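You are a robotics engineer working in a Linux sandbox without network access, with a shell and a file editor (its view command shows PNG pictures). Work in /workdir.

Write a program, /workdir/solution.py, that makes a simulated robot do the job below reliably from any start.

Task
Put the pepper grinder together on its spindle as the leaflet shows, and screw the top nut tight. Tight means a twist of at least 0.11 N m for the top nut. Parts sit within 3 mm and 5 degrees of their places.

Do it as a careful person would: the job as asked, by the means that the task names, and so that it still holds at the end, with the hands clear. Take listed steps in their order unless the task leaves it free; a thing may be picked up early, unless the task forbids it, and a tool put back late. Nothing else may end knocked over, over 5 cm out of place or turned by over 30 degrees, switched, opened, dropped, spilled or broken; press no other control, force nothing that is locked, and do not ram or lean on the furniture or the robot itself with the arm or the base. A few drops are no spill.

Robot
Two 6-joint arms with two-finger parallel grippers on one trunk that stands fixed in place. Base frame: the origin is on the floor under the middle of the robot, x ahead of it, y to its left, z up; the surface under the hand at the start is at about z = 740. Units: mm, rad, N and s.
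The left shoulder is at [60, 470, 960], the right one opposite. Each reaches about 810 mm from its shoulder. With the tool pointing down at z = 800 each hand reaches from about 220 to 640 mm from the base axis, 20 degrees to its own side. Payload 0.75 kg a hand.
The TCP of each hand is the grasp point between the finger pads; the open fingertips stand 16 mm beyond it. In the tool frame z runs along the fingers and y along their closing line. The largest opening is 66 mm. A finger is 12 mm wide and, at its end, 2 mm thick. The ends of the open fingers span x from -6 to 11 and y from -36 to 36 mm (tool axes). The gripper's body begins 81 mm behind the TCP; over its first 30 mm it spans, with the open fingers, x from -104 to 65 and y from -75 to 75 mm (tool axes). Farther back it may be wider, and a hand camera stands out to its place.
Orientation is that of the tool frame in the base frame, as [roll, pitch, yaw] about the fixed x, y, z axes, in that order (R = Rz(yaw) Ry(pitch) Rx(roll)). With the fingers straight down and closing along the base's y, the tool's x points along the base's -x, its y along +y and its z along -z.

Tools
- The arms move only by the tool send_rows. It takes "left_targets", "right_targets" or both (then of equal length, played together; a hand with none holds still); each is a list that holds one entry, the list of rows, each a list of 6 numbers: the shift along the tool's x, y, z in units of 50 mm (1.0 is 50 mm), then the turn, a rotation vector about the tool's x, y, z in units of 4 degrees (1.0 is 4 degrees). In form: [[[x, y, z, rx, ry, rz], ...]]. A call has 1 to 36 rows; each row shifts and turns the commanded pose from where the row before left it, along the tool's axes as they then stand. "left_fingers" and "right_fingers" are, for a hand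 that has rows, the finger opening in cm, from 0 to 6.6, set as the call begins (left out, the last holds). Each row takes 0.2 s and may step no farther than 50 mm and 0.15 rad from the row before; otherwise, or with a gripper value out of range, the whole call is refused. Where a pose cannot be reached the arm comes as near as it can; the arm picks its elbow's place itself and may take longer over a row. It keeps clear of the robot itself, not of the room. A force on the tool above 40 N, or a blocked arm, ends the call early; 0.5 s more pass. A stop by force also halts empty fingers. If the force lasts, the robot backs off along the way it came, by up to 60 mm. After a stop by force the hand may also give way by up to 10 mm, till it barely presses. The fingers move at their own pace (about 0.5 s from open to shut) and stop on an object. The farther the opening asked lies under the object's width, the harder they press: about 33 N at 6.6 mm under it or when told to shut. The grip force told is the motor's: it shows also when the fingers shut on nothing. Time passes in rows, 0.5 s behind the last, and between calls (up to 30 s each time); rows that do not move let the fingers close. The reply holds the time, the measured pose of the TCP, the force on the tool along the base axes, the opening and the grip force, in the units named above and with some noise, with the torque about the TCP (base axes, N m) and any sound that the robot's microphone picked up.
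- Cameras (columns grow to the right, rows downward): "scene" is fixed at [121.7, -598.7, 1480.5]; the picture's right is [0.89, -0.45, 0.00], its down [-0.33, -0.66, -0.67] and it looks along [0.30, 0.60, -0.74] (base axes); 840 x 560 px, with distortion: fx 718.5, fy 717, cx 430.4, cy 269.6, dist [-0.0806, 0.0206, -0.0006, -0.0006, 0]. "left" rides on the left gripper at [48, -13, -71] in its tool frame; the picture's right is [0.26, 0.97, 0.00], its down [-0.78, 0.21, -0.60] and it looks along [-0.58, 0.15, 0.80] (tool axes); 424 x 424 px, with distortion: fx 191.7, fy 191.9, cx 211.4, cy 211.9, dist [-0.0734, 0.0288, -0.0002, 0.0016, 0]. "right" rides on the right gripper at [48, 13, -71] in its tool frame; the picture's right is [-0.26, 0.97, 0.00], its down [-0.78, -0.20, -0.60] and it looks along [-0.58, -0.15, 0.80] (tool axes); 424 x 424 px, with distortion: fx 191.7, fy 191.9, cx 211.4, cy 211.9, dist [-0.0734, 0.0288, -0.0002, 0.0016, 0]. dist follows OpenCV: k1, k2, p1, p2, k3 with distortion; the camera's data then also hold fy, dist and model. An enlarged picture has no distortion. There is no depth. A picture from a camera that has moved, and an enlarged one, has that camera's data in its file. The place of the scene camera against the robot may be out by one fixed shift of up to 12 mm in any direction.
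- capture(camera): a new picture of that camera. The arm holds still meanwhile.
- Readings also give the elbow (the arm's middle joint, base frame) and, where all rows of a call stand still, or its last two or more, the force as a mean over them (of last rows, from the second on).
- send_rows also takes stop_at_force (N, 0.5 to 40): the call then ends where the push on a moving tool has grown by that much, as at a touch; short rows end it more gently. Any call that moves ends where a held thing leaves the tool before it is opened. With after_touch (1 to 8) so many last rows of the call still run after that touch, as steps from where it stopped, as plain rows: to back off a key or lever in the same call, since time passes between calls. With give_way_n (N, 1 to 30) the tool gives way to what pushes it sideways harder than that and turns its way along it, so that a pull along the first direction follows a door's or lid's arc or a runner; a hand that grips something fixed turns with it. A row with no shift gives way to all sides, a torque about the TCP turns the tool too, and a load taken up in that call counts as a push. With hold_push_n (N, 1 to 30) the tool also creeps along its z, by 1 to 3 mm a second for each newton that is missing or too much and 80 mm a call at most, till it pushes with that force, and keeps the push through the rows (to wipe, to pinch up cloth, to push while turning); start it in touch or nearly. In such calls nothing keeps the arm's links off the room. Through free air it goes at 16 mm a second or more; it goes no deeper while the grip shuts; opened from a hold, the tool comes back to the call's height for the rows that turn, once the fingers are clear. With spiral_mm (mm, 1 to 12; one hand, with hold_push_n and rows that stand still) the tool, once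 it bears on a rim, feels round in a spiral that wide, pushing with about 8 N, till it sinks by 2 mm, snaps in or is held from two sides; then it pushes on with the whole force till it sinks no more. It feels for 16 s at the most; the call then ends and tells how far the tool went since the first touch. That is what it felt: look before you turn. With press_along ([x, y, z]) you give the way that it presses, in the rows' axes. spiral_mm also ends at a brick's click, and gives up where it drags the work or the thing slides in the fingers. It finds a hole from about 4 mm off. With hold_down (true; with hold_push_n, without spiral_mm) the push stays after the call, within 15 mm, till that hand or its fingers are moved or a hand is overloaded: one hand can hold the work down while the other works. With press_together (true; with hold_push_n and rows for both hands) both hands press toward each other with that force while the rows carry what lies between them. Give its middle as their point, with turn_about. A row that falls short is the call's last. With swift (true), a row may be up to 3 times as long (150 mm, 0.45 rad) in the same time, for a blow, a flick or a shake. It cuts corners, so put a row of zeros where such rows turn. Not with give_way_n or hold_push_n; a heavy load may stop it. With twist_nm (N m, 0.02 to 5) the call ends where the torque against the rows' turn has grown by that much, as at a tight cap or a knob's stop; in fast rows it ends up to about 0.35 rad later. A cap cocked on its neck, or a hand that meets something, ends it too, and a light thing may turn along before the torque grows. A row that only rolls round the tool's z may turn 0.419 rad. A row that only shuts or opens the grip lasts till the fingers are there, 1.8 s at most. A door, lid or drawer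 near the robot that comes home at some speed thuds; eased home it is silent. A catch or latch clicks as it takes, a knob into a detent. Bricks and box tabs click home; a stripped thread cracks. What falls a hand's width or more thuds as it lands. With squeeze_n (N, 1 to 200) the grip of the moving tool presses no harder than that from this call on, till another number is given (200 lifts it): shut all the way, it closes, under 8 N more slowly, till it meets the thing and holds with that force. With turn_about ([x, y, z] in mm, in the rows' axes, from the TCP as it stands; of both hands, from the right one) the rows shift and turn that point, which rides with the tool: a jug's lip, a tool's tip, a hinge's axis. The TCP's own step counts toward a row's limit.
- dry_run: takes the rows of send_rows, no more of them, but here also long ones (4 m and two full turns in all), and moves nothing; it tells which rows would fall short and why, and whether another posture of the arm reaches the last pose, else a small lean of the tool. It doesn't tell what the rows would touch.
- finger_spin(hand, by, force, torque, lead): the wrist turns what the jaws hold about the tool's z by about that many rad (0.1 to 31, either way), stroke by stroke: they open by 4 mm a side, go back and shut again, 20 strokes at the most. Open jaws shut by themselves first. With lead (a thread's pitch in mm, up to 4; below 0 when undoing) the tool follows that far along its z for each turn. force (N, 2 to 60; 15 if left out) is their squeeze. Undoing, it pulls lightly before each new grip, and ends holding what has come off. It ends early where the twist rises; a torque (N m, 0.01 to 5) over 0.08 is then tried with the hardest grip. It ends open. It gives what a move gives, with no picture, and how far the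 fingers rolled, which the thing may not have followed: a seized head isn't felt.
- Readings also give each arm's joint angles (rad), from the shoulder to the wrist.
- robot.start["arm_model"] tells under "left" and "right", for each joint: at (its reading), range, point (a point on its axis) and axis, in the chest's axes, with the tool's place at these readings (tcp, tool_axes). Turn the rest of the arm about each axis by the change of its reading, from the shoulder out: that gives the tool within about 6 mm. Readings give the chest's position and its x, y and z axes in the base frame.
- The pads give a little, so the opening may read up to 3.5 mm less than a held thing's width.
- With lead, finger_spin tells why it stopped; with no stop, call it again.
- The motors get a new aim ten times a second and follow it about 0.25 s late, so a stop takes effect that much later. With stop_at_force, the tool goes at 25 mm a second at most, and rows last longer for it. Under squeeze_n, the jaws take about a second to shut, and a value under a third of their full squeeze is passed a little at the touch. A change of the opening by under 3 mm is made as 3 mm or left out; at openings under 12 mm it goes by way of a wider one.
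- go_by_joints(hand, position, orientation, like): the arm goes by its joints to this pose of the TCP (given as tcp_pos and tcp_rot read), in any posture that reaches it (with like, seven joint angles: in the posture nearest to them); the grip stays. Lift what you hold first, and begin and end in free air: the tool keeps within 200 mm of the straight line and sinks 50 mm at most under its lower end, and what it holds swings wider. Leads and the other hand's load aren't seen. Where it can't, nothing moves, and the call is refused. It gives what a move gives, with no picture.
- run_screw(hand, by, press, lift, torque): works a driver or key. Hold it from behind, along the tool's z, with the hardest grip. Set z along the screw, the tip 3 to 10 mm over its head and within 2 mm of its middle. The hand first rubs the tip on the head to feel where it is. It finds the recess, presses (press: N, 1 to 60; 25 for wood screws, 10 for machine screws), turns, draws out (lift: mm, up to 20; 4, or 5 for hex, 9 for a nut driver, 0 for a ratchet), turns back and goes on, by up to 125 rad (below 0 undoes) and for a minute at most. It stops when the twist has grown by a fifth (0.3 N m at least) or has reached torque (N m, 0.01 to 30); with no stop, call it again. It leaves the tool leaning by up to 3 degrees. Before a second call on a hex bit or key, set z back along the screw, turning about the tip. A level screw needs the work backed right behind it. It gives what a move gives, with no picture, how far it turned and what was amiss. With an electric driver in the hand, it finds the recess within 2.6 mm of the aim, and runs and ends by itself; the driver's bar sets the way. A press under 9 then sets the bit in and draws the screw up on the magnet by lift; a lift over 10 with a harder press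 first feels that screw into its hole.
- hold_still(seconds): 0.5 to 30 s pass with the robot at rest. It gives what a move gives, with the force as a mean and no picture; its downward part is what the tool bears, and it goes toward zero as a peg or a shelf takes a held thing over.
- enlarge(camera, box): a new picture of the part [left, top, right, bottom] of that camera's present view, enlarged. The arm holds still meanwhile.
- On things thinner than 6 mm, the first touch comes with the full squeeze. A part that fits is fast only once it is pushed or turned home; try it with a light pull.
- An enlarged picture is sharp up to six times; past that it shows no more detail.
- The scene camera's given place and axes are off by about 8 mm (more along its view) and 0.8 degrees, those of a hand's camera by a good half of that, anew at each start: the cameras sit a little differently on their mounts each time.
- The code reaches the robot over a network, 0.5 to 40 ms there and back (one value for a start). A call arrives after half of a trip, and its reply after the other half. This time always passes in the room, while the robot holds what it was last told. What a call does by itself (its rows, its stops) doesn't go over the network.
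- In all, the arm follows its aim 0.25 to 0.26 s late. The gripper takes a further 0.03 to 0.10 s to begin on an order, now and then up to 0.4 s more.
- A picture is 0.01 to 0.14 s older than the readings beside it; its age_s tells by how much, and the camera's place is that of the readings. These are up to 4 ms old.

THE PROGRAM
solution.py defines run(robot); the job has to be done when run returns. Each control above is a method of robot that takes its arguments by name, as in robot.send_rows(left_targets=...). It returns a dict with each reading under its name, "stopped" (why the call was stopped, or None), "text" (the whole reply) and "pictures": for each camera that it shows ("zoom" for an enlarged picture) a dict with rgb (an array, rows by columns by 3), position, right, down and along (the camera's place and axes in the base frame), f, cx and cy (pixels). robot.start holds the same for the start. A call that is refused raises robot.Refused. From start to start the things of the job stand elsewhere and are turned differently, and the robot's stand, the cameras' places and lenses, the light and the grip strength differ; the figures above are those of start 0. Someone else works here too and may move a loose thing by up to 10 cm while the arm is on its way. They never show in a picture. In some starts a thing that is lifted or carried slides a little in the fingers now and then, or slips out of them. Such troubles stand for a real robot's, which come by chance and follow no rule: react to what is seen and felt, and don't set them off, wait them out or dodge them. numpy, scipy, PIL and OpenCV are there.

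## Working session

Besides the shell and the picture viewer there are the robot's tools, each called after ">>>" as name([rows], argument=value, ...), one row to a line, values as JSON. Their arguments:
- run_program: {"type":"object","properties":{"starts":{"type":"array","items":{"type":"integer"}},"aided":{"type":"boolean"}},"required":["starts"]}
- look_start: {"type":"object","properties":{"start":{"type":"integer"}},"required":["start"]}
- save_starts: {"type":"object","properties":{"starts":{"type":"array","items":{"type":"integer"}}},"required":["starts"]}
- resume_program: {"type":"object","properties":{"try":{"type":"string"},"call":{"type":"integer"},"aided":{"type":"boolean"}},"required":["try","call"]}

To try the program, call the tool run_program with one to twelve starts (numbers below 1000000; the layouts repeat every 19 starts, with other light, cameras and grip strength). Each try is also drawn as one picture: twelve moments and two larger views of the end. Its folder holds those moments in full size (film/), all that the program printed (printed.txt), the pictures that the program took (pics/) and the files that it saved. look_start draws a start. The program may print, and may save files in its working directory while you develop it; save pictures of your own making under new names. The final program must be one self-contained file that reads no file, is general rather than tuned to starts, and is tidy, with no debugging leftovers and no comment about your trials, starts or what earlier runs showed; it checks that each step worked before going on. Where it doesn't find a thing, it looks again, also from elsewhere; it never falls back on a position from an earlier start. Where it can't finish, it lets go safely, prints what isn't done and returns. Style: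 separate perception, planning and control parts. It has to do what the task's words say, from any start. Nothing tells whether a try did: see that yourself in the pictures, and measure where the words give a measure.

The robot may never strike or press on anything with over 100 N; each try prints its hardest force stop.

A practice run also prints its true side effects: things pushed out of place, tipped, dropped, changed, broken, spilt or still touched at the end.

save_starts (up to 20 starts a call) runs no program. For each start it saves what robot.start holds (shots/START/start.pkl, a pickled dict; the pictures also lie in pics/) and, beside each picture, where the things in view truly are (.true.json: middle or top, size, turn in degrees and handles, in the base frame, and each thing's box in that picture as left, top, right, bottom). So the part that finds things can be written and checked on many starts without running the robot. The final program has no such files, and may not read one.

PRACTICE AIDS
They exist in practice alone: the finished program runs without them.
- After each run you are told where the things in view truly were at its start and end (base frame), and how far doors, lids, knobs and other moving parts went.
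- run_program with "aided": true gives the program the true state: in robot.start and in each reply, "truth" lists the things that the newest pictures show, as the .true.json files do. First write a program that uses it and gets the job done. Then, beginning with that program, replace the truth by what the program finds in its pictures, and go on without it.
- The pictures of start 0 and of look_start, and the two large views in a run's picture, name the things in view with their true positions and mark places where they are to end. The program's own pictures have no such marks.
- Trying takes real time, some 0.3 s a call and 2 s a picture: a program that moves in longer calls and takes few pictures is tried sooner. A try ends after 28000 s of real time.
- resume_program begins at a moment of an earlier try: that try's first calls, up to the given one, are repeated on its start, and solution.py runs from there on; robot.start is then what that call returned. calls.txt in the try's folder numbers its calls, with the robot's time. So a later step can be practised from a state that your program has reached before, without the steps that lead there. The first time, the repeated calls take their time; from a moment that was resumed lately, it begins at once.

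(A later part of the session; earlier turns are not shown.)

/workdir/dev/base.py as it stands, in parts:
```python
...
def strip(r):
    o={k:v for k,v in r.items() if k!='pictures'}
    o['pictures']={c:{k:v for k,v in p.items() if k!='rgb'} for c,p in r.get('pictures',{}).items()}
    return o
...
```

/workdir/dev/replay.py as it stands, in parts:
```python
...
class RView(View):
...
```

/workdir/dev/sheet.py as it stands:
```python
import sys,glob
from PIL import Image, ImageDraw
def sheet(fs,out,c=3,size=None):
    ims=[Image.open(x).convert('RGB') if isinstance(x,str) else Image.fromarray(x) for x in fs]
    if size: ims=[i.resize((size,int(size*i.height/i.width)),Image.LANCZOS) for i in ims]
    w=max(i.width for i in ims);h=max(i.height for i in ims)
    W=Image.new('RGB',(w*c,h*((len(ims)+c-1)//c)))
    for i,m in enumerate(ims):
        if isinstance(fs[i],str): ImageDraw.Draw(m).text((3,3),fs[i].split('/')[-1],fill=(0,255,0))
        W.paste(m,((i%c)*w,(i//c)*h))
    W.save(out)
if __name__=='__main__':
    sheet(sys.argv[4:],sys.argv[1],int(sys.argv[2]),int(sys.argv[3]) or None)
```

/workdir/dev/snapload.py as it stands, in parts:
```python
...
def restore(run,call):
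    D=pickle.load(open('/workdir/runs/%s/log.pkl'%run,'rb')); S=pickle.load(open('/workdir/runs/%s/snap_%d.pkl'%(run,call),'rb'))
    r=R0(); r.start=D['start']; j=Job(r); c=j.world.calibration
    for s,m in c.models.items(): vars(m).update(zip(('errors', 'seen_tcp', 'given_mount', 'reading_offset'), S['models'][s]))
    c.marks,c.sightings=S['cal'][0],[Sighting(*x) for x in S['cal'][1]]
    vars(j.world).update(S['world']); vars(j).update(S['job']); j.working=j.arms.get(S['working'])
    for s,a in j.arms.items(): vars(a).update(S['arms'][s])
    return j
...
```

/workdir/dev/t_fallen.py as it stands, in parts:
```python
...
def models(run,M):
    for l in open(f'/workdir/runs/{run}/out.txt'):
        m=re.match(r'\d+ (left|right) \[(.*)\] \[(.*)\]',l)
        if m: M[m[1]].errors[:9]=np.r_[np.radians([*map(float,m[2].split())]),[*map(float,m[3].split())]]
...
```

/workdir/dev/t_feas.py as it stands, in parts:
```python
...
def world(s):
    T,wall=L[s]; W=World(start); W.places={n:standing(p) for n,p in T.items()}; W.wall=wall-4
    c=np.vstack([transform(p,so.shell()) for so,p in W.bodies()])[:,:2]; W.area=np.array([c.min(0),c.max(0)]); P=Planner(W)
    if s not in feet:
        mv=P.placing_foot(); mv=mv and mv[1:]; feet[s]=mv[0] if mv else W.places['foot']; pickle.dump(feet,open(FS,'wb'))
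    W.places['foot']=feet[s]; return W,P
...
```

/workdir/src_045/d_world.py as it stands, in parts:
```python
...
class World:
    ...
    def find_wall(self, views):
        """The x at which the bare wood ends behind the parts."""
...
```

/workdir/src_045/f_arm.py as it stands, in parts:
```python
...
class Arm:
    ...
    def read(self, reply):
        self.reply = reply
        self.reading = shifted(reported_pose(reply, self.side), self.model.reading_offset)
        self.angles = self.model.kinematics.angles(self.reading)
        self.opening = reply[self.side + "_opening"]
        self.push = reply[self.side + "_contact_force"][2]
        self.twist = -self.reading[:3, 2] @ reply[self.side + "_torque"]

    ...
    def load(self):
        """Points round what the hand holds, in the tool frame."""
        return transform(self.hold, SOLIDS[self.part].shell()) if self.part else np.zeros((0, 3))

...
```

```bash
cd /workdir && sed -n 300,336p src/e_plan.py; cat dev/dbg.py; cat dev/snapload.py; cat dev/replay.py; cat dev/mk.sh; cat dev/ed.py
```

```text
        rotations = hand_turn(waist + ROLL_SPAN * np.linspace(1, -1, 9), 0)
        tools = grip_poses("nut", shifted(foot, PARTS["nut"].seat * UP), rotations)
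        strain = self.strain(side, shifted(tools, hover_height("nut") * UP))
        return Grasp(hardship(strain, self.clearance(side, tools, open_width("nut"), [])).max(), side, tools[0])

    def tightening(self, foot):
        """The best grasps of the nut by one hand and of the barrel by the other."""
        pairs = [(self.turning(one, foot), self.steadying(other, foot)) for one, other in itertools.permutations(SIDES)]
        return min(pairs, key=lambda pair: pair[0].cost + pair[1].cost)

    def room_at(self, name, spots):
        """How far the part would be from the nearest other thing at each of these spots."""
        gaps = [np.linalg.norm(spots - post[:2], axis=1) - post[2] for post in self.posts(self.world.bodies(name))]
        return np.min(gaps + [self.world.wall - spots[:, 0]], 0) - SOLIDS[name].radius

    def free_spots(self, name, count):
        """Roomy spots among the parts, near the middle between the arms and away from the edges, the best first."""
        spots = self.world.grid(8, SOLIDS[name].radius)
        room = self.room_at(name, spots)
        merit = np.minimum(room, 42) + 0.3 * np.minimum(self.world.inset(spots), 95)
        merit -= 0.7 * np.maximum(spots[:, 0] - 380, 0) + 0.15 * np.abs(spots[:, 1])
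        merit[room < 12] = -np.inf
        chosen = []
        while len(chosen) < count and np.isfinite(merit.max(initial=-np.inf)):
            chosen.append(spots[merit.argmax()])
            merit[np.linalg.norm(spots - chosen[-1], axis=1) < 35] = -np.inf
        return [standing(spot) for spot in chosen]

    def job_cost(self, foot):
        """The cost of the rest of the job with the foot at this place; a part that needs a new grip counts high."""
        total = 2 * sum(grasp.cost for grasp in self.tightening(foot)) + 12 * self.exposure(foot[:3, 3])
        names = [name for name in PARTS if name in self.world.places and name != "foot"]
        for index, name in enumerate(names):
            bodies = self.world.bodies("foot", *self.world.stack, *names[:index + 1])
            cost = self.fitting(name, self.world.places[name], foot, bodies).cost
            if np.isinf(cost):
                hold = planned_hold(name, np.radians(PARTS[name].tilt))


# ---- development only
import pickle, time, sys, traceback
np.set_printoptions(precision=2, suppress=True, linewidth=220)
LOG = []; FITS = []; TAG = ['']; OUT = open('out.txt', 'w'); TRUTH = {}; NCALL = [0]; KEEP = True
_N={'pepper grinder foot':'foot','cone burr':'cone','ring burr':'ring','spindle bush':'bush','pepper grinder barrel':'barrel','spindle guide':'guide','pepper grinder head':'head','brass collar':'collar','top nut':'nut'}
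def say(*a): print(NCALL[0], *a, file=OUT, flush=True)
class Tap:
    def __init__(s, robot):
        s._r = robot; s.start = robot.start; s.Refused = robot.Refused
    def __getattr__(s, name):
        f = getattr(s._r, name)
        def call(**kw):
            r = f(**kw); NCALL[0] += 1
            TRUTH.update({_N[t['name']]: t for t in r.get('truth', []) or [] if t['name'] in _N})
            o = dict(r)
            o['pictures'] = {c: {k: (cv2.imencode('.png', v)[1] if k == 'rgb' else v) for k, v in p.items()} for c, p in r.get('pictures', {}).items()}
            LOG.append(dict(name=name, kw=kw, r=o, tag=TAG[-1]))
            for k in r:
                if 'out of reach' in k: say('   SHORT', r[k])
            if r.get('stopped'): say('   STOPPED', name, r['stopped'])
            for l in r['text'].split('\n'):
                if 'sound' in l or 'heard' in l: say('   ', l)
            return r
        return call
def tru(n):
    t = TRUTH.get(n); return t and (t['centre'], t['tilt'])
def wrap(cls, name, after=None, tag=True):
    f = getattr(cls, name)
    def g(self, *a, **k):
        if tag: TAG.append(name)
        try: r = f(self, *a, **k)
        finally:
            if tag: TAG.pop()
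        if after: after(self, r, *a, **k)
        return r
    setattr(cls, name, g)
def sname(so): return next((n for n, s in [*SOLIDS.items(), ('base', BARE_FOOT), ('tip', SPINDLE_END), ('all', GRINDER)] if s is so), '?')
def deg(a): return np.degrees(a)
def _loc(v, f, so, place, reach, others=(), **k):
    c = UP * (167 if so is SPINDLE_END else so.height / 2)
    say('    locate', TAG[-1], sname(so), '%.2f' % f.score, transform(f.place, c), 'd', transform(f.place, c) - transform(place, c), 'tilt %.1f' % deg(angle_between(f.place[:3, 2], place[:3, 2])))
    FITS.append(dict(call=len(LOG), n=NCALL[0], tag=TAG[-1], name=sname(so), score=f.score, guess=inverse(v.camera) @ place, fit=inverse(v.camera) @ f.place, camera=v.camera, mount=v.model.mount, opening=v.opening, others=[(sname(s), inverse(v.camera) @ p) for s, p in others]))
wrap(View, 'locate', _loc, False)
def _fol(a, r, tools, *x, **k):
    say('      %s %s rows %d' % (a.side[0], TAG[-1], len(tools)), a.tool[:3, 3], 'miss', a.tool[:3, 3] - tools[-1][:3, 3], deg(turn_vector(a.tool[:3, :3] @ tools[-1][:3, :3].T)).round(1), 'F', np.array(a.reply[a.side + '_contact_force']).round(), 'op', a.opening)
wrap(Arm, 'follow', _fol, False)
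wrap(Arm, 'settle')
def _rl(a, r, *x, **k):
    say('    ROLL' if len(x) > 1 else '    BEAR', x, k, 'q5 %.2f' % a.angles[5], a.tool[:3, 3], 'F', a.reply[a.side + '_contact_force'], 'T', a.reply[a.side + '_torque'], 'op', a.opening, a.reply[a.side + '_finger_force'])
wrap(Arm, 'roll_to', _rl); wrap(Arm, 'bear_down', _rl); wrap(Arm, 'ease_off')
wrap(Job, 'sight_grinder', lambda j, r, *a, **k: say('      true', *[(n, *[int(c) for c in TRUTH[n]['centre']], int(TRUTH[n]['yaw']), TRUTH[n]['tilt']) for n in ('foot', 'nut') if n in TRUTH]), False)
def _surv(j, r):
    say('survey', {n: p[:2, 3].round() for n, p in j.world.places.items()}, 'wall', j.world.wall)
    for s, m in j.world.calibration.models.items(): say(s, deg(m.errors[:6]), m.errors[6:9], m.given_mount[:3, 3], m.reading_offset)
wrap(Job, 'survey', _surv)
wrap(Job, 'pick', lambda j, r, n, g: say('PICKED', n, g.side, 'tilt %.0f yaw %.0f' % (deg(np.arccos(min(-g.tool[2, 2], 1))), deg(np.arctan2(-g.tool[0, 1], g.tool[1, 1]))), 'grip at', transform(r.hold, PARTS[n].grip * UP), 'axis', r.hold[:3, 2], tru(n)))
wrap(Job, 'measure_hold', lambda j, r, a, v: say('    hold', transform(a.hold, PARTS[a.part].grip * UP), deg(np.arctan2(a.hold[:2, 2], -a.hold[2, 2]))))
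wrap(Job, 'sight_tip', lambda j, r, *a: say('  TIP', r, tru('foot')))
wrap(Job, 'enter', lambda j, r, a, *x: say('  ENTER', a.part, r))
wrap(View, 'locate_threaded', lambda v, r, n, seat, o: say('SEAT', n, '%.2f' % r.score, r.place[:3, 3] - seat[:3, 3], tru(n), tru('foot')))
wrap(Job, 'lower', lambda j, r, a, ro, h, *x: say('  LOWER', a.part, r, '%.1f' % (a.bottom[2] - TABLE_Z - h)))
for n in ('pass_ring', 'set_down', 'look_at', 'go', 'let_go', 'take', 'steady', 'withdraw'): wrap(Job, n)
wrap(Job, 'find', lambda j, r, n: say('FOUND', n, j.world.places.get(n, np.eye(4))[:3, 2:].T.ravel(), tru(n)))
def desc(t): return 'none' if t is None else 'tilt %.0f yaw %.0f bank %.0f at %s' % (deg(np.arctan2(t[2, 0], -t[2, 2])) * -1, deg(np.arctan2(-t[0, 1], t[1, 1])), deg(np.arcsin(t[2, 1])), t[:3, 3].round())
wrap(Planner, 'making_room', lambda p, r, n: say('MAKEROOM', n, r and (r.name, r.spot[:2, 3])), False)
wrap(World, 'candidates', lambda w, r, v, n: say('  CAND', n, *['%.2f %s lean %.0f head %.0f;' % (f.score, transform(f.place, shape(n).middle).round(), deg(np.arccos(np.clip(f.place[2, 2], -1, 1))), deg(heading_of(f.place))) for f in r], tru(n)), False)
wrap(Job, 'sight_ring', lambda j, r, *a: say('  RINGSHIFT', j.world.ring_shift), False)
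wrap(Planner, 'righting', lambda p, r, n: say('RIGHTING', n, r[0].side, desc(r[0].tool), '%.1f' % r[0].cost), False)
_sd = Job.set_down
def set_down(j, a, tool): say('SETDOWN', a.part, a.side, desc(tool), 'lean %.0f' % deg(np.arccos(np.clip((tool @ a.hold)[2, 2], -1, 1)))); return _sd(j, a, tool)
Job.set_down = set_down
wrap(Job, 'sight_nut', lambda j, r, *a: say('  GAP %.1f' % r[1], 'rel', 'nut' in TRUTH and 'foot' in TRUTH and (TRUTH['nut']['yaw'] - TRUTH['foot']['yaw']) % 360))
wrap(Job, 'stroke', lambda j, r, a, *x: say('  STROKE', x, r))
wrap(Job, 'tighten')
def snap(j, what):
    w = j.world; c = w.calibration
    pickle.dump(dict(what=what, models={s: (m.errors, m.seen_tcp, m.given_mount, m.reading_offset) for s, m in c.models.items()}, cal=(c.marks, [tuple(x) for x in c.sightings]),
        world={k: v for k, v in vars(w).items() if k != 'calibration'},
        arms={s: {k: v for k, v in vars(a).items() if k not in ('robot', 'model', 'reply')} for s, a in j.arms.items()},
        job={k: v for k, v in vars(j).items() if k not in ('robot', 'world', 'planner', 'arms', 'working')}, working=j.working and j.working.side), open('snap_%d.pkl' % NCALL[0], 'wb'))
    say('SNAP', what[0])
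def restore(robot, run, call):
    D = pickle.load(open('/workdir/runs/%s/log.pkl' % run, 'rb')); S = pickle.load(open('/workdir/runs/%s/snap_%d.pkl' % (run, call), 'rb'))
    robot.start = D['start']; j = Job(robot); c = j.world.calibration; NCALL[0] = call
    for s, m in c.models.items(): vars(m).update(zip(('errors', 'seen_tcp', 'given_mount', 'reading_offset'), S['models'][s]))
    c.marks, c.sightings = S['cal'][0], [Sighting(*x) for x in S['cal'][1]]
    vars(j.world).update(S['world']); vars(j).update(S['job']); j.working = j.arms.get(S['working'])
    for s, a in j.arms.items(): vars(a).update(S['arms'][s])
    return j, S['what']
def before(name, what):
    f = getattr(Job, name)
    def g(j, *a): snap(j, what(j)); return f(j, *a)
    setattr(Job, name, g)
before('recover', lambda j: (j.world.next_part() if j.foot_placed else 'foot',))
_jr = Job.run
def _jrun(j):
    try: _jr(j)
    except Failure: raise
    except Exception: say(traceback.format_exc()); raise
Job.run = _jrun
_run = run
def run(robot):
    robot = Tap(robot); _print = print
    globals()['print'] = lambda *a, **k: _print(*a, **k) if 'file' in k else (say('PRINT', *a), _print(*a))
    try: globals().get('experiment', _run)(robot)
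    except Exception: say(traceback.format_exc()); _print(traceback.format_exc()[-300:])
    finally: import resource; say('CPU', time.process_time(), 'MB', resource.getrusage(resource.RUSAGE_SELF).ru_maxrss // 1024); pickle.dump(dict(start=robot.start, log=LOG, fits=FITS), open('log.pkl', 'wb'))
exec(open('/workdir/dev/replay.py').read())
class R0:
    Refused=Exception
def restore(run,call):
    D=pickle.load(open('/workdir/runs/%s/log.pkl'%run,'rb')); S=pickle.load(open('/workdir/runs/%s/snap_%d.pkl'%(run,call),'rb'))
    r=R0(); r.start=D['start']; j=Job(r); c=j.world.calibration
    for s,m in c.models.items(): vars(m).update(zip(('errors', 'seen_tcp', 'given_mount', 'reading_offset'), S['models'][s]))
    c.marks,c.sightings=S['cal'][0],[Sighting(*x) for x in S['cal'][1]]
    vars(j.world).update(S['world']); vars(j).update(S['job']); j.working=j.arms.get(S['working'])
    for s,a in j.arms.items(): vars(a).update(S['arms'][s])
    return j
def desc(t): return 'tilt %.0f yaw %.0f at %s' % (np.degrees(np.arctan2(t[2, 0], -t[2, 2])) * -1, np.degrees(np.arctan2(-t[0, 1], t[1, 1])), t[:3, 3].round())
import sys; sys.path.insert(0,'/workdir/dev')
from lib import *
load_src(globals())
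class Fake:
    def __init__(s,p): s.p=p
    def capture(s,camera): return dict(pictures={camera:s.p['p']})
class RView(View):
    def __init__(s,p,zs,model,opening=66):
        View.__init__(s,Fake(p),p['side'],model,opening); s.zs=[Picture(z['p']) for z in zs]; s.rec=p
    def zoom(s,points):
        best=max(s.zs+[s.wide],key=lambda z:z.focal[0]*z.shows(z.project(points)).mean()**6)
        return best
def views(run,tag=None):
    D,P=load(run); M={s:ArmModel(D['start'],s) for s in SIDES}; V=[]
    for i,p in enumerate(P):
        if p['zoom'] or (tag and not p['tag'].startswith(tag)): continue
        zs=[]
        for z in P[i+1:]:
            if not z['zoom']: break
            zs.append(z)
        V.append(RView(p,zs,M[p['side']],p['r'][p['side']+'_opening']))
    T={NAMES[t['name']]:np.array(t['centre']) for t in D['start']['truth'] if t['name'] in NAMES}
    for p in P:
        for n,t in p['truth'].items(): T.setdefault(n,np.array(t['centre']))
    return D,M,V,T
def draw(pic,solid,place,hidden=lambda p:np.zeros(len(p),bool),im=None,col=(0,255,0),k=1):
    if im is None: im=cv2.resize(pic.rgb.astype(np.uint8),None,fx=k,fy=k,interpolation=cv2.INTER_CUBIC)
    for u,v in (outline(pic,solid,place,hidden).pixels+.5)*k-.5: cv2.circle(im,(int(u*16),int(v*16)),12,col,-1,cv2.LINE_AA,4)
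    return im
#!/bin/bash
# mk.sh extra... : solution.py = src + extras
cd /workdir; cat src/*.py "$@" > solution.py; python3 -c "import ast;ast.parse(open('solution.py').read())"; wc -l solution.py
def sub(path, a, b, n=1):
    path='/workdir/'+path
    s=open(path).read(); assert s.count(a)==n,(path,a[:60],s.count(a))
    open(path,'w').write(s.replace(a,b))
def cut(path, a, b, new):
    """replace from the start of a up to the start of b"""
    path='/workdir/'+path
    s=open(path).read(); i=s.index(a); j=s.index(b,i+1) if b else len(s)
    open(path,'w').write(s[:i]+new+s[j:])
```

```bash
cd /workdir && grep -nE "survey|PRINT|STOPPED|SHORT|CAND|FOUND" runs/047_start74/out.txt | cut -c1-600 | head -30; ls runs/047_start74 | head -40; cat src/b_parts.py | sed -n 1,180p
```

```text
1:1       l survey rows 2 [ 303.4  480.2 1044.9] miss [ 3.4  0.2 -0.1] [-0.2 -0.2 -0. ] F [ 8. -0.  3.] op 66.0
2:2       l survey rows 3 [ 281.7  451.2 1049.6] miss [ 1.7  1.2 -0.4] [ 0.  -0.1  0.1] F [9. 0. 4.] op 66.0
3:3       r survey rows 3 [ 302.6  -17.9 1040. ] miss [ 2.6  2.1 -5. ] [-0.2 -0.1  0.2] F [11. 22.  6.] op 66.0
4:4       r survey rows 12 [ 281.4 -450.8 1047. ] miss [ 1.4 -0.8 -3. ] [ 1.  -0.1 -0. ] F [8. 1. 3.] op 66.0
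5:5       l survey rows 6 [ 336.5  332.6 1027.6] miss [-3.5  2.6 -2.4] [0.4 0.5 0.2] F [-6.  4. -3.] op 66.0
6:12       l survey rows 17 [ 418.65  301.01 1034.82] miss [-1.35  1.01 -0.18] [0.3 0.2 0.4] F [-11.   5.  -5.] op 66.0
7:20       l survey rows 12 [ 418.91  200.76 1035.62] miss [-1.09  0.76  0.62] [0.3 0.1 0.4] F [-10.   8.  -6.] op 66.0
8:31       l survey rows 20 [ 389.91    2.58 1025.87] miss [-0.09  2.58 -4.13] [1.  0.3 0.2] F [-10.  15.  -6.] op 66.0
9:36       l survey rows 9 [ 381.89   97.48 1019.22] miss [  1.89  -2.52 -10.78] [ 1.4  0.5 -0. ] F [ 10. -14.   2.] op 66.0
10:43       l survey rows 8 [ 318.51   89.37 1027.59] miss [-1.49 -0.63 -2.41] [ 0.7 -0.5 -0.2] F [-6.  8. -3.] op 66.0
11:54       l survey rows 13 [ 338.86   79.44 1026.57] miss [-1.14 -0.56 -3.43] [ 0.9 -0.2 -0.2] F [-1.  1.  1.] op 66.0
12:63       l survey rows 21 [329.26 147.68 963.91] miss [-0.74 -2.32 -6.09] [1.3 0.1 0.2] F [  5. -10.   0.] op 66.0
13:71       l survey rows 2 [ 329.96  148.78 1027.85] miss [ -0.04  -1.22 -12.15] [ 1.9  0.2 -0. ] F [-1. -0. -8.] op 66.0
14:72       l survey rows 10 [ 276.86  447.48 1047.75] miss [-3.14 -2.52 -2.25] [ 0.1 -0.  -0.3] F [-4. -1. -7.] op 66.0
15:73       r survey rows 6 [ 336.7 -333.5 1028.6] miss [-3.3 -3.5 -1.4] [ 0.6  0.3 -0.1] F [-7. -4. -2.] op 66.0
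16:78       r survey rows 17 [ 417.45 -303.1  1035.87] miss [-2.55 -3.1   0.87] [ 0.9  0.1 -0.4] F [-8. -3. -4.] op 66.0
17:84       r survey rows 12 [ 418.99 -201.58 1036.19] miss [-1.01 -1.58  1.19] [ 0.5  0.2 -0.3] F [-12. -10.  -6.] op 66.0
18:89       r survey rows 20 [ 389.03   -3.44 1033.55] miss [-0.97 -3.44  3.55] [0.1 0.1 0.1] F [-10. -14.  -4.] op 66.0
19:98       r survey rows 9 [ 381.85  -99.98 1025.07] miss [ 1.85  0.02 -4.93] [-0.2  0.3  0.1] F [ 8. 12.  1.] op 66.0
20:102       r survey rows 8 [ 318.36  -92.04 1033.25] miss [-1.64 -2.04  3.25] [ 0.5 -0.3  0.5] F [-3. -4. -1.] op 66.0
21:108       r survey rows 13 [ 338.8   -80.44 1032.82] miss [-1.2  -0.44  2.82] [ 0.5 -0.2  0.4] F [ -8. -10.  -4.] op 66.0
22:113       r survey rows 21 [ 330.16 -149.68  967.45] miss [ 0.16  0.32 -2.55] [-0.1  0.4 -0. ] F [ 6. 11. -0.] op 66.0
23:121       r survey rows 2 [ 328.75 -152.87 1032.45] miss [-1.25 -2.87 -7.55] [-0.6  0.4  0.2] F [-0.  2. -6.] op 66.0
24:122       r survey rows 10 [ 281.05 -453.87 1046.45] miss [ 1.05 -3.87 -3.55] [ 1.2 -0.2  0.3] F [ 3.  0. -1.] op 66.0
25:122 survey {'guide': array([468.,  55.]), 'collar': array([408., 182.]), 'barrel': array([414., 280.]), 'foot': array([289., 216.]), 'ring': array([400., -40.]), 'cone': array([304., 134.]), 'head': array([278., 390.]), 'nut': array([ 396., -142.])} wall 741.2657061146766
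30:126   CAND bush 0.37 [678. 417. 748.] lean 90 head 113; ([361.0, 338.0, 752.0], 0)
33:130   CAND bush ([361.0, 338.0, 752.0], 0)
36:136   CAND bush 0.49 [ 511. -191.  748.] lean 90 head 17; 0.48 [213. 178. 748.] lean 90 head 110; 0.45 [ 517. -197.  752.] lean 0 head 0; 0.42 [ 478. -199.  752.] lean 0 head -0; ([361.0, 338.0, 752.0], 0)
39:142   CAND bush 0.75 [359. 342. 752.] lean 0 head -0; 0.46 [309. 347. 748.] lean 90 head -13; 0.45 [318. 327. 748.] lean 90 head 170; 0.38 [336. 387. 748.] lean 90 head 169; 0.38 [325. 392. 752.] lean 0 head 0; ([361.0, 338.0, 752.0], 0)
40:142 FOUND bush [  0.    -0.     1.   358.56 342.23 740.  ] ([361.0, 338.0, 752.0], 0)
calls.txt
film
film.png
log.pkl
out.txt
pics
printed.txt
snap_122.pkl
snap_164.pkl
snap_212.pkl
snap_256.pkl
snap_305.pkl
snap_367.pkl
snap_428.pkl
snap_470.pkl
snap_516.pkl
snap_533.pkl
snap_534.pkl
snap_542.pkl
snap_596.pkl
solution.py

# ======================================================================================
# The parts
# ======================================================================================

class Solid:
    """A turned shape. Its profile lists (radius, height, how well the edge shows) from the
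    bottom up the outside, over the top and down the bore."""

    CELLS_PER_MM = 10

    def __init__(self, profile):
        self.r, self.z, self.crease = np.array(profile, float).T
        steps = np.diff([self.r, self.z]).T
        self.normals, self.lengths = unit(steps[:, ::-1] * [1, -1]), np.linalg.norm(steps, axis=1)
        self.radius, self.height = self.r.max(), self.z.max()
        self.middle = UP * self.height / 2
        corners = np.round(np.c_[self.r, self.z] * self.CELLS_PER_MM).astype(np.int32)
        section = cv2.fillPoly(np.zeros(corners.max(0)[::-1] + 3, np.uint8), [corners], 1)
        self.section = cv2.erode(section, np.ones((5, 5), np.uint8)).astype(bool)
        self.section[0] = False

    def hides(self, points, eye):
        """Which points the solid hides from the eye, both in its own frame."""
        rays = unit(eye - points)
        span = np.hypot(self.height, 2 * self.radius)
        nearest = ((self.middle - points) * rays).sum(1)
        first = np.maximum(nearest - span / 2, 0.6)
        last = np.maximum(np.minimum(nearest + span / 2, np.linalg.norm(eye - points, axis=1)), first)
        depths = first[:, None] + (last - first)[:, None] * np.linspace(0, 1, 60) ** 1.3
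        probes = (points[:, None] + rays[:, None] * depths[..., None]) * self.CELLS_PER_MM
        rows = np.clip(np.round(probes[..., 2]), 0, self.section.shape[0] - 1).astype(int)
        columns = np.minimum(np.round(np.hypot(probes[..., 0], probes[..., 1])), self.section.shape[1] - 1)
        return self.section[rows, columns.astype(int)].any(1)

    def edges(self, eye, gap):
        """Points about gap apart on the edges that the eye sees, with their tangents and weights."""
        out, heading = np.hypot(eye[0], eye[1]), np.arctan2(eye[1], eye[0])
        rows = []
        for i in np.flatnonzero(self.r[1:None if eye[2] < 0 else -1] > 0.5) + 1:
            r, z = self.r[i], self.z[i]
            count = int(np.clip(2 * np.pi * r / gap, 10, 120))
            angle = (np.arange(count) + 0.5) * 2 * np.pi / count
            cos, sin = np.cos(angle), np.sin(angle)
            faces = self.normals.take([i - 1, i], axis=0, mode="wrap")
            below, above = faces @ [out * cos - r, np.full(count, eye[2] - z)] > 0
            weight = np.where(below & above, self.crease[i], below ^ above)
            rows.append(np.c_[r * cos, r * sin, np.full(count, z), -sin, cos, np.zeros(count), weight])
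        for i in np.flatnonzero(self.normals[:, 0] > 0.05):
            across, along = self.normals[i]
            cos = (self.r[i] - along * (eye[2] - self.z[i]) / across) / max(out, 1e-6)
            count = int(min(round(self.lengths[i] * out / np.hypot(out, eye[2] - self.z[i]) / gap), 40))
            if abs(cos) < 1 and count:
                share = (np.arange(count) + 0.5) / count
                r, z = (v[i] + share * (v[i + 1] - v[i]) for v in (self.r, self.z))
                for sin in np.sqrt(1 - cos * cos) * np.array([1, -1]):
                    tangent = [-along * cos, -along * sin, across]
                    rows.append(np.c_[r * cos, r * sin, z, np.tile(tangent, (count, 1)), np.ones(count)])
        rows = np.vstack(rows)
        rows = rows[rows[:, 6] > 0]
        rows = rows[~self.hides(rows[:, :3], np.array([out, 0, eye[2]]))]
        spin = turn(heading * UP).T
        return rows[:, :3] @ spin, rows[:, 3:6] @ spin, rows[:, 6]

    def shell(self, top=np.inf, count=20):
        """Points round the outside, up to the height top."""
        keep = self.z <= top
        angle = np.arange(count)[:, None] * 2 * np.pi / count
        r, z = self.r[keep], self.z[keep]
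        return np.stack([r * np.cos(angle), r * np.sin(angle), z + 0 * angle], -1).reshape(-1, 3)


FOOT_BASE = [(0, 0, 0), (27.7, 0, 0.3), (28.9, 1.1, 0.3), (28.9, 12, 0.7), (26.95, 14, 1), (18.9, 14, 0.7),
             (18.95, 17.5, 0.7), (17.5, 19, 1), (3, 19, 0)]
SPINDLE = [(2.98, 154.2, 1), (2.96, 165.5, 0), (1.98, 167, 1), (0, 167, 0)]
SOLIDS = {name: Solid(profile) for name, profile in {
    "foot": FOOT_BASE + SPINDLE,
    "cone": [(3.47, 0, 0), (11.12, 0, 1), (11.14, 9, 0), (7.78, 18, 0.7), (3.47, 18, 1), (3.47, 0, 1)],
    "ring": [(12.1, 0, 0), (17.7, 0, 0.3), (18.33, 0.5, 0.3), (18.33, 15.35, 0.3), (17.77, 16, 1), (12.72, 16, 1),
             (12.1, 15.35, 0.3), (12.1, 0, 1)],
    "bush": [(3.5, 0, 0), (7, 0, 0.3), (7.5, 0.5, 0.3), (7.47, 23.4, 1), (6.85, 24, 0.5), (4.1, 24, 0.7),
             (3.5, 23.4, 0.7), (3.5, 0, 1)],
    "barrel": [(20.3, 0, 0), (25.76, 0, 0.3), (27.15, 3, 1), (27.25, 12.3, 1), (26.25, 14.5, 0), (26.3, 17.5, 0),
               (24.1, 44.5, 0), (23.7, 60, 0), (24.36, 77.6, 0), (25.93, 89.8, 0), (26, 92.7, 0), (24.9, 95, 0.5),
               (20.3, 95, 1), (20.3, 0, 1)],
    "guide": [(3.47, 0, 0), (17.2, 0, 0.7), (19.6, 2.3, 0), (19.6, 7, 0), (24.42, 7, 1), (24.42, 15, 0.5),
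              (3.47, 15, 1), (3.47, 0, 1)],
    "head": [(3.45, 0, 0), (22.7, 0, 0), (25.4, 3.2, 0), (26, 8.6, 0), (25.85, 14, 0), (25.4, 18.1, 0),
             (21.9, 25, 0), (19.2, 27.4, 0), (14.4, 30.5, 0), (9, 32, 0), (3.45, 32, 1), (3.45, 0, 1)],
    "collar": [(3.84, 0, 0), (9.4, 0, 0.3), (9.95, 0.5, 0.3), (9.95, 7.3, 0.3), (9.4, 8, 1), (4.1, 8, 1),
               (3.84, 7, 0.3), (3.84, 0, 1)],
    "nut": [(3.7, 0, 0), (9.25, 0, 1), (10.4, 0.9, 0.3), (10.4, 12.4, 0), (9.6, 15.15, 0), (8.9, 16.8, 0),
            (6.2, 18.95, 0), (4, 20, 0), (0, 20, 0), (0, 12, 0), (3.7, 12, 0), (3.7, 0, 1)],
}.items()}
BARE_FOOT = Solid(FOOT_BASE + [(0, 19, 0)])

SPINDLE_END = Solid([(3, 140, 0)] + SPINDLE)
SPINDLE_ROD = Solid([(0, 19, 0), (3, 19, 0)] + SPINDLE)
SPINDLE_TOP = SOLIDS["foot"].height
TABLE_Z = 740.0
LEAFLET_TOP = 1010.0

WOOD, SHADE, DARK, PALE, BROWN, BRASS = range(6)

# seat: height of the part's bottom over the table when it is fitted. grip: height on the part at which
# it is held. pad: how far beyond the TCP that point lies. tilt: the hand's best tilt for it, in degrees.
# play: how far it may slide down in the fingers and still be safe to carry.
# leans: the angles from upright, in degrees, at which it can rest on the table.
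Part = namedtuple("Part", "title colours seat grip pad tilt play leans")
PARTS = {
    "foot": Part("foot", [PALE, DARK], 0, 125, 0, 20, 20, [0]),
    "cone": Part("cone burr", [DARK, SHADE, PALE], 19, 7, 14.5, 30, 3, [0, 90, 110, 180]),
    "ring": Part("ring burr", [PALE, SHADE, DARK], 19, 9, 13, 35, 6, [0, 90]),
    "bush": Part("spindle bush", [PALE, SHADE], 37, 14, 10, 30, 6, [0, 90]),
    "barrel": Part("barrel", [BROWN, BRASS], 14, 82, 3, 20, 10, [0, 91, 180]),
    "guide": Part("spindle guide", [DARK], 102, 11.5, 14, 20, 3, [0, 90, 180]),
    "head": Part("head", [BROWN], 117, 13, 10, 20, 6, [0, 92, 180]),
    "collar": Part("brass collar", [BRASS], 149, 5.5, 15.5, 20, 2.5, [0, 90]),
    "nut": Part("top nut", [PALE, SHADE], 157, 8, 13, 0, 3.5, [0, 90, 180]),
}
REVERSIBLE = ("ring", "bush", "collar")
RING_TOP, BUSH_TOP = (PARTS[name].seat + SOLIDS[name].height for name in ("ring", "bush"))
BARREL_PLAY = 18.0  # how far off the spindle's axis the barrel can be while it is on it


def shape(name):
    """The solid by which a part is found in pictures."""
    return BARE_FOOT if name == "foot" else SOLIDS[name]


def is_broad(name):
    """Whether a fitted part hides what is under it."""
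    return bool(SOLIDS[name].radius > 20)


def is_snug(name):
    """Whether a part's bore is hardly wider than the spindle."""
    return bool(SOLIDS[name].r[0] < 5)


def standing(spot):
    return pose(position=[spot[0], spot[1], TABLE_Z])


def resting(solid, lean, heading=0.0, spot=np.zeros(2)):
    """The place of a solid that touches the table with its middle over the spot, leaning toward the heading."""
    rotation = hand_turn(heading, np.pi - lean)
    lowest = (solid.z * np.cos(lean) - solid.r * abs(np.sin(lean))).min()
    return pose(rotation, [*(spot - (rotation @ solid.middle)[:2]), TABLE_Z - lowest])


def rests(name, lean):
    """The ways in which a part may rest on the table with this lean in degrees, one for each heading."""
    solid = shape(name)
    step = 3 / np.hypot(solid.radius, solid.height / 2) if lean % 180 else 2 * np.pi
    headings = np.arange(0, np.pi if name in REVERSIBLE else 2 * np.pi, step)
    return [resting(solid, np.radians(lean), heading) for heading in headings]


def upright(place):
    return place[2, 2] > 0.9


def lying(place):
    return abs(place[2, 2]) < 0.7


def heading_of(place):
    return np.arctan2(place[1, 2], place[0, 2])


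def outside(name, above=0.0):
    """The outer profile of a fitted part from this height on it, with heights over the table."""
    solid = SOLIDS[name]
    rows = np.c_[solid.r, solid.z + PARTS[name].seat, solid.crease][1:solid.z.argmax() + 1]
    return rows[rows[:, 1] >= PARTS[name].seat + above].tolist()


GRINDER = Solid(FOOT_BASE[:5] + outside("barrel", 1) + outside("guide", 8) + [(23, 117.5, 1)] + outside("head", 1)
                + outside("collar", 1) + [(0, 157, 0)])
```

```bash
cd /workdir && sed -n 1,260p src/c_see.py
```

```text
# ======================================================================================
# Perception: pictures, and shapes fitted to their edges
# ======================================================================================

EDGE_FLOOR = 0.04

Outline = namedtuple("Outline", "points pixels normals slopes weights share")
Fit = namedtuple("Fit", "place score")
Patch = namedtuple("Patch", "middle score")


class Picture:
    """One picture of a hand's camera. Points are given in the camera's frame."""

    def __init__(self, data):
        self.rgb = np.asarray(data["rgb"], np.float32)
        self.size = np.array(self.rgb.shape[1::-1])
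        self.focal = np.array([data["f"], data.get("fy", data["f"])])
        self.centre = np.array([data["cx"], data["cy"]])
        self.dist = np.array(data.get("dist", np.zeros(5)), float)
        axes = np.transpose([data["right"], data["down"], data["along"]])
        self.reported = pose(Rotation.from_matrix(axes).as_matrix(), data["position"])
        self.fields = {}

    def project(self, points):
        x, y = np.moveaxis(points[..., :2] / np.maximum(points[..., 2:], 1e-3), -1, 0)
        k1, k2, p1, p2 = self.dist[:4]
        square = np.minimum(x * x + y * y, 4.0)
        gain = 1 + k1 * square + k2 * square ** 2 + 2 * (p1 * y + p2 * x)
        return np.stack([x * gain + p2 * square, y * gain + p1 * square], -1) * self.focal + self.centre

    def rays(self, pixels):
        flat = np.asarray((pixels - self.centre) / self.focal, float).reshape(-1, 1, 2)
        flat = cv2.undistortPoints(flat, np.eye(3), self.dist).reshape(np.shape(pixels))
        return unit(np.concatenate([flat, np.ones(flat.shape[:-1] + (1,))], -1))

    def follow(self, points, tangents):
        """For points on edges: their pixels, the edges' normals, and how far each mm moves them along these."""
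        pixels = self.project(points)
        normals = unit(self.project(points + 0.05 * tangents) - pixels)[:, ::-1] * [1, -1]
        slopes = (self.project(points[:, None] + 0.01 * np.eye(3)) - pixels[:, None]) @ normals[..., None] / 0.01
        return pixels, normals, slopes[..., 0]

    def shows(self, pixels, border=2):
        return ((pixels >= border) & (pixels <= self.size - 1 - border)).all(-1)

    def at(self, image, pixels):
        column, row = np.moveaxis(np.clip(np.round(pixels), 0, self.size - 1).astype(int), -1, 0)
        return image[row, column]

    def sharpened(self, blur):
        """The picture without its shading, and with what is left of its contrast made stronger."""
        picture = copy.copy(self)
        detail = (self.rgb + 25) / (cv2.GaussianBlur(self.rgb, (0, 0), max(blur, 2.0)) + 25)
        picture.rgb, picture.fields = 150 * np.clip(detail, 0.5, 2) ** 2.5 - 25, {}
        return picture

    def edge_field(self, blur):
        """Strength (0 to 1) and doubled angle of the colour gradient, as complex numbers."""
        if blur not in self.fields:
            smooth = np.log(cv2.GaussianBlur(self.rgb, (0, 0), blur) + 25)
            slope = (np.gradient(smooth, axis=1) + 1j * np.gradient(smooth, axis=0)) * float(np.hypot(blur, 1))
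            self.fields[blur] = (slope ** 2).sum(-1) / ((np.abs(slope) ** 2).sum(-1) + EDGE_FLOOR ** 2)
        return self.fields[blur]

    def edges_across(self, pixels, normals, reach, blur):
        """Offsets and strengths (0 to 1) of the clearest edges along each normal."""
        smooth, step = cv2.GaussianBlur(self.rgb, (0, 0), blur), max(0.5, blur / 2)
        offsets = np.arange(-np.ceil(reach / step) - 2, np.ceil(reach / step) + 3) * step
        line = pixels[:, None] + offsets[:, None] * normals[:, None]
        aside = normals[:, None, ::-1] * [2 * blur, -2 * blur]
        colour = np.mean([cv2.remap(smooth, np.float32(line + k * aside), None, cv2.INTER_CUBIC,
                                    borderMode=cv2.BORDER_REPLICATE) for k in (-1, 0, 1)], 0)
        slope = np.linalg.norm(colour[:, 2:] - colour[:, :-2], axis=2) / (2 * step) * np.hypot(blur, 1)
        before, here, after = slope[:, :-2], slope[:, 1:-1], slope[:, 2:]
        bend = np.minimum(before - 2 * here + after, -1e-9)
        found = offsets[2:-2] + step * np.clip((before - after) / (2 * bend), -0.5, 0.5)
        contrast = (here / (colour[:, 2:-2].mean(2) + 25)) ** 2
        strength = np.where((here > before) & (here >= after), contrast / (contrast + EDGE_FLOOR ** 2), 0)
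        best = np.argsort(-strength, axis=1)[:, :5]
        return np.take_along_axis(found, best, 1), np.take_along_axis(strength, best, 1)


def outline(picture, solid, place, hidden):
    """The edges that the picture would show of the solid at this place, and their share of all."""
    scale = np.linalg.norm(transform(place, solid.middle)) / picture.focal[0]
    points, tangents, weights = solid.edges(inverse(place)[:3, 3], max(2 * scale, solid.radius / 12))
    points = transform(place, points)
    pixels, normals, slopes = picture.follow(points, tangents @ place[:3, :3].T)
    keep = picture.shows(pixels) & (points[:, 2] > 10) & ~hidden(points)
    share = np.average(keep, weights=weights)
    return Outline(points[keep], pixels[keep], normals[keep], slopes[keep], weights[keep], share)


def slide(picture, solid, place, hidden, reach, scales=(1.0,)):
    """Move the place across the view by up to reach, and along it by the scales, to where its edges fit best."""
    seen = outline(picture, solid, place, hidden)
    if len(seen.points) < 8:
        return Fit(place, 0.0)
    middle = seen.points.mean(0)
    pixel = picture.project(middle)
    span = reach * picture.focal[0] / np.linalg.norm(middle)
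    step = max(1, int(span / 14))
    steps = np.arange(-np.ceil(span / step), np.ceil(span / step) + 1) * step
    shifts = np.stack(np.meshgrid(steps, steps), -1).reshape(-1, 2)
    wanted = seen.weights * (seen.normals @ [1, -1j]) ** 2 / seen.weights.sum()
    field = picture.edge_field(0.7 * step)
    scores = np.array([(picture.at(field, pixel + (seen.pixels - pixel) / scale + shifts[:, None]) @ wanted).real
                       for scale in scales]) - 0.05 * (shifts ** 2).sum(1) / span ** 2
    scale, shift = np.unravel_index(scores.argmax(), scores.shape)
    moved = picture.rays(pixel + shifts[shift]) * np.linalg.norm(middle) * scales[scale]
    return Fit(shifted(place, moved - middle), scores.max())


def refine(picture, solid, place, hidden, depth, tilt):
    """Settle the solid on the edges. depth and tilt (a number, or a matrix by axes) tell how far these may be out."""
    pivot = solid.middle
    sight = unit(transform(place, pivot))
    along = np.outer(sight, sight)
    prior = np.zeros((6, 6))
    prior[:3, :3] = along / depth ** 2 + (np.eye(3) - along) / 20 ** 2
    prior[3:, 3:] = np.linalg.matrix_power(np.dot(tilt, np.eye(3)), -2)
    moved, score = np.zeros(6), 0.0
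    for widths in ((2.0, 1.4, 1.0), (1.0, 0.7, 0.5)):
        middle, seen = transform(place, pivot), outline(picture, solid, place, hidden)
        if len(seen.points) < 8:
            return Fit(place, 0.0)
        coarse = max(1.0, 0.25 * picture.focal[0] / np.linalg.norm(middle) * widths[0] / 2)
        offsets, strengths = picture.edges_across(seen.pixels, seen.normals, 3 * widths[0] * coarse, 0.6 * coarse)
        slopes = np.c_[seen.slopes, np.cross(seen.points - middle, seen.slopes)] / coarse
        offsets, weights = offsets / coarse, seen.weights
        step = np.zeros(6)
        for width in np.repeat(widths, 3):
            misses = offsets - (slopes @ step)[:, None]
            match = strengths * np.exp(-0.5 * (misses / width) ** 2)
            total = match.sum(1) + 1e-9
            pull = 0.25 * weights * total / (total + 0.25) * np.sqrt(strengths.max(1)) / width ** 2
            information = (slopes.T * pull) @ slopes + prior
            drive = slopes.T @ (pull * (match * misses).sum(1) / total) - prior @ (moved + step)
            step += np.linalg.solve(information, drive)
        score = np.average(match.max(1), weights=weights) * min(1.0, seen.share / 0.35)
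        rotation = turn(step[3:]) @ place[:3, :3]
        place, moved = pose(rotation, middle + step[:3] - rotation @ pivot), moved + step
    return Fit(place, score)


def fit_closely(zoom, solid, place, hidden, depth, tilt, spread=1.5):
    """Fit a solid in an enlarged picture, starting from distances up to spread times depth off.

    The nut mirrors the table, so that its outline is faint beside the blurred shine on its top. Sharpening
    brings the outline out, but also the grain of the wood, for which its score is marked down.
    """
    distance, mirror = np.linalg.norm(transform(place, solid.middle)), solid is SOLIDS["nut"]
    if mirror:
        zoom = zoom.sharpened(0.7 * zoom.focal[0] / distance)
    shares = np.linspace(-1, 1, 5)
    starts = [slide(zoom, solid, place, hidden, 3, [1 + share * spread * depth / distance]) for share in shares]
    fits = [refine(zoom, solid, start.place, hidden, depth, tilt) for start in starts]
    fit = fits[np.argmax([fit.score for fit in fits] - 0.03 * shares ** 2)]
    return fit._replace(score=fit.score ** 1.4) if mirror else fit


# ======================================================================================
# Perception: finding parts on the table by their colours
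# ======================================================================================

def colour_classes(picture):
    """Each pixel's class, judged against the wood of the table."""
    red, green, blue = np.moveaxis(np.log(cv2.GaussianBlur(picture.rgb, (0, 0), 0.6) + 12), -1, 0)
    warm, hue, light = red - blue, red - green - 0.43 * (red - blue), (red + green + blue) / 3
    wood = (warm > 0.25) & (warm < 0.55) & (np.abs(hue) < 0.07) & (light > 4.45)
    if wood.mean() < 0.01:
        return np.full(warm.shape, DARK)
    warm, hue, light = (feature - np.median(feature[wood]) for feature in (warm, hue, light))
    return np.select([(hue < -0.06) & (warm > 0), (hue > 0.03) & (warm > -0.25) & (light < -0.2),
                      (warm < -0.13) & (light < -0.35), warm < -0.13, light < -0.25],
                     [BRASS, BROWN, DARK, PALE, SHADE], WOOD)


def colour_matches(picture, classes, camera, solid, colours, rest, hidden, where, count):
    """The patches of its colours that best fit the solid, if it rests in the pose rest but elsewhere."""
    patch = np.isin(classes, colours)
    stride = 1 if solid.radius < 9 else 2
    pixels = np.argwhere(patch[::stride, ::stride])[:, ::-1] * stride
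    if not len(pixels):
        return []
    sights = picture.rays(pixels)
    rays = sights @ camera[:3, :3].T
    axis = rest[:3, 2]
    ranges = (transform(rest, solid.middle)[2] - camera[2, 3]) / np.minimum(rays[:, 2], -1e-3)
    middles = camera[:3, 3] + rays * ranges[:, None]
    keep = (rays[:, 2] < -0.3) & where(middles) & ~hidden(sights * ranges[:, None])
    rays, ranges, middles = rays[keep], ranges[keep], middles[keep]
    across = unit(np.cross(rays, axis + 1e-6))[:, None]
    angle = np.arange(12)[:, None] * np.pi / 6
    outward = across * np.cos(angle) + np.cross(across, rays[:, None]) * np.sin(angle)
    rise = outward @ axis
    radial = outward - rise[..., None] * axis
    heights = solid.z - solid.height / 2
    corner = (np.linalg.norm(radial, axis=-1)[..., None] * solid.r + rise[..., None] * heights).argmax(-1)
    rim = unit(radial) * solid.r[corner][..., None] + axis * heights[corner][..., None]
    margin = outward * (2.0 * ranges / picture.focal[0])[:, None, None]
    inner, outer, core = (picture.project(transform(inverse(camera), middles[:, None] + offset))
                          for offset in (0.72 * rim, 1.15 * rim + margin, 0.35 * rim))
    filled = 0.7 * picture.at(patch, inner).mean(1) + 0.3 * picture.at(patch, core).mean(1)
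    around = picture.at(classes, outer)
    free = (0.5 * ~np.isin(around, np.setdiff1d(colours, SHADE)) + 0.5 * (around <= SHADE)).mean(1)
    scores = filled * free ** 2 * picture.shows(inner).all(1)
    found = []
    while len(found) < count and scores.max(initial=0) > 0.25:
        best = scores.argmax()
        found.append(Patch(middles[best], scores[best]))
        scores[np.linalg.norm(middles - middles[best], axis=1) < 1.5 * solid.radius + 5] = 0
    return found


def within_work_area(points):
    return (points[..., 0] > 150) & (points[..., 0] < 720) & (np.abs(points[..., 1]) < 540)


# ======================================================================================
# Perception: the fingers in the picture
# ======================================================================================

FINGER_OUTLINE = np.array([(20.0, 28.3, -44.6), (7.2, 1.2, 18.8), (-3.0, 0.8, 17.7), (-29.2, 7.8, -56.4)])


def finger_corners(mount, opening):
    """The corners of both fingers' outlines in the camera's frame."""
    finger = FINGER_OUTLINE + [0, opening / 2, 0]
    return transform(inverse(mount), np.array([finger * [1, -1, 1], finger]))


def finger_shadow(mount, opening, margin):
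    """A test for the points, in the camera's frame, that lie in line with a finger or within margin of it."""
    corners = finger_corners(mount, opening)
    normals = unit(np.cross(corners[:, :-1], corners[:, 1:]))
    normals *= np.sign(normals @ corners.mean(1)[..., None])
    return lambda points: (unit(points) @ normals.transpose(0, 2, 1) > -margin).all(-1).any(0)


def find_tcp(pictures, mount, opening):
    """Where the fingers' outlines put the TCP in the camera's frame. The changing background averages out."""
    picture = copy.copy(pictures[0])
    picture.rgb = np.mean([each.rgb for each in pictures], 0)
    corners = finger_corners(mount, opening)
    spans = np.array([(0.5, 0.97), (0.25, 0.75), (0.03, 0.5)])
    shares = np.linspace(*spans.T, 10)[:, None, :, None]
    points = (corners[:, :-1] + shares * np.diff(corners, axis=1)).reshape(-1, 3)
    tangents = np.tile(unit(np.diff(corners, axis=1)).reshape(-1, 3), (10, 1))
    shift = np.zeros(3)
    for width in (5, 4, 3, 2, 1.5, 1, 0.7, 0.7):
        pixels, normals, slopes = picture.follow(points + shift, tangents)
        offsets, strengths = picture.edges_across(pixels, normals, 3 * width, 0.6)
        match = strengths ** 4 * np.exp(-0.5 * (offsets / width) ** 2)
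        information = (slopes.T * match.sum(1)) @ slopes + 0.1 * np.eye(3)
        shift += np.linalg.solve(information, slopes.T @ (match * offsets).sum(1))
    return inverse(mount)[:3, 3] + shift
```

```bash
cd /workdir && for d in runs/04[2-7]_start*; do echo -n "$d "; grep -m1 -E "^[0-9]+ survey" $d/out.txt | python3 -c "
import sys,re
s=sys.stdin.read(); xs=[float(x) for x in re.findall(r'array\(\[ *([-0-9.]+),',s)]; print(len(xs), max(xs), s.split('wall')[1].strip()[:5])"; done; cat dev/lib.py
```

```text
runs/042_start28 9 551.0 622.2
runs/042_start31 9 406.0 463.6
runs/042_start35 9 478.0 526.1
runs/042_start36 9 468.0 528.7
runs/042_start37 9 447.0 519.7
runs/042_start39 9 481.0 533.2
runs/043_start40 9 536.0 576.1
runs/043_start41 9 484.0 581.0
runs/043_start42 9 520.0 574.4
runs/043_start43 9 506.0 581.9
runs/043_start44 9 488.0 576.5
runs/043_start45 9 497.0 529.4
runs/043_start46 9 582.0 626.4
runs/043_start47 9 551.0 621.7
runs/044_start48 9 479.0 567.9
runs/044_start49 9 528.0 575.4
runs/044_start50 9 408.0 464.9
runs/044_start51 9 538.0 581.2
runs/044_start52 9 469.0 519.8
runs/044_start53 9 514.0 577.7
runs/044_start54 9 478.0 526.0
runs/044_start55 9 468.0 527.9
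runs/045_start53 9 514.0 577.1
runs/045_start56 9 448.0 520.1
runs/045_start57 9 536.0 575.5
runs/045_start58 9 480.0 532.4
runs/045_start59 9 536.0 576.2
runs/045_start60 9 483.0 580.1
runs/045_start61 9 521.0 575.2
runs/045_start62 9 505.0 580.6
runs/046_start63 9 489.0 577.3
runs/046_start64 9 499.0 530.8
runs/046_start65 9 582.0 626.7
runs/046_start66 9 551.0 621.5
runs/046_start67 9 478.0 566.9
runs/046_start68 9 527.0 576.6
runs/046_start69 9 406.0 463.4
runs/046_start70 9 538.0 580.5
runs/047_start71 9 470.0 519.5
runs/047_start72 9 514.0 577.4
runs/047_start73 9 477.0 525.4
runs/047_start74 8 468.0 741.2
runs/047_start75 9 448.0 520.5
runs/047_start76 9 535.0 575.4
runs/047_start77 9 482.0 533.5
runs/047_start78 9 535.0 575.7
import pickle,sys,glob,os,time
sys.path.insert(0,'/workdir/dev')
from sheet import sheet
def load_src(g,*names):
    for f in sorted(glob.glob('/workdir/src/*.py')):
        if not names or os.path.basename(f)[0] in names: exec(compile(open(f).read(),f,'exec'),g)
import numpy as np, cv2
np.set_printoptions(precision=2,suppress=True,linewidth=200)
NAMES={'pepper grinder foot':'foot','cone burr':'cone','ring burr':'ring','spindle bush':'bush','pepper grinder barrel':'barrel','spindle guide':'guide','pepper grinder head':'head','brass collar':'collar','top nut':'nut'}
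def load(run):
    D=pickle.load(open(f'/workdir/runs/{run}/log.pkl','rb')); last=D['start']; pics=[]
    for i,l in enumerate(D['log']):
        if 'time_s' in l['r']: last=l['r']
        for c,p in l['r']['pictures'].items():
            p=dict(p); p['rgb']=cv2.imdecode(p['rgb'],cv2.IMREAD_UNCHANGED)
            pics.append(dict(i=i,side=l['kw'].get('camera'),zoom=c=='zoom',p=p,tag=l['tag'],r=last,truth={NAMES[t['name']]:t for t in l['r'].get('truth',[]) or [] if t['name'] in NAMES}))
    return D,pics
```

```bash
cd /workdir && cat > dev/t_wall.py <<'EOF'
exec(open('/workdir/dev/snapload.py').read())
import glob,re
def setup(run):
    call=min(int(re.findall(r'snap_(\d+)',f)[0]) for f in glob.glob('/workdir/runs/%s/snap_*.pkl'%run))
    j=restore(run,call)
    D,P=load(run); V=[]
    for p in P:
        if not p['zoom'] and p['tag']=='survey':
            V.append(RView(p,[],j.world.calibration.models[p['side']],p['r'][p['side']+'_opening']))
    return j,V,D
COL=np.array([(200,170,120),(110,90,60),(0,0,0),(230,230,255),(160,40,20),(255,255,0)],np.uint8)
if __name__=='__main__':
    run=sys.argv[1]
    j,V,D=setup(run)
    ims=[]
    for v in V[:8]:
        ims.append(np.vstack([v.wide.rgb.astype(np.uint8),COL[v.classes]]))
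    im=np.vstack([np.hstack(ims[:4]),np.hstack(ims[4:])])
    cv2.imwrite('/workdir/view/wall.png',im[...,::-1])
    print(j.world.area, j.world.find_wall(V))
    print([ (t['name'],t['centre']) for t in D['start']['truth']])
EOF
python3 dev/t_wall.py 047_start74
```

```text
[[ 251.89 -152.43]
 [ 492.27  416.29]] 741.2657061146766
[('pepper grinder foot', [290.0, 213.0, 823.0]), ('cone burr', [304.0, 131.0, 749.0]), ('ring burr', [398.0, -45.0, 748.0]), ('spindle bush', [361.0, 338.0, 752.0]), ('pepper grinder barrel', [416.0, 276.0, 787.0]), ('spindle guide', [467.0, 50.0, 747.0]), ('pepper grinder head', [281.0, 387.0, 756.0]), ('brass collar', [409.0, 177.0, 744.0]), ('top nut', [393.0, -147.0, 750.0]), ('leaflet', [624.0, 35.0, 873.0]), ('leaflet', [616.0, 460.0, 873.0])]
```

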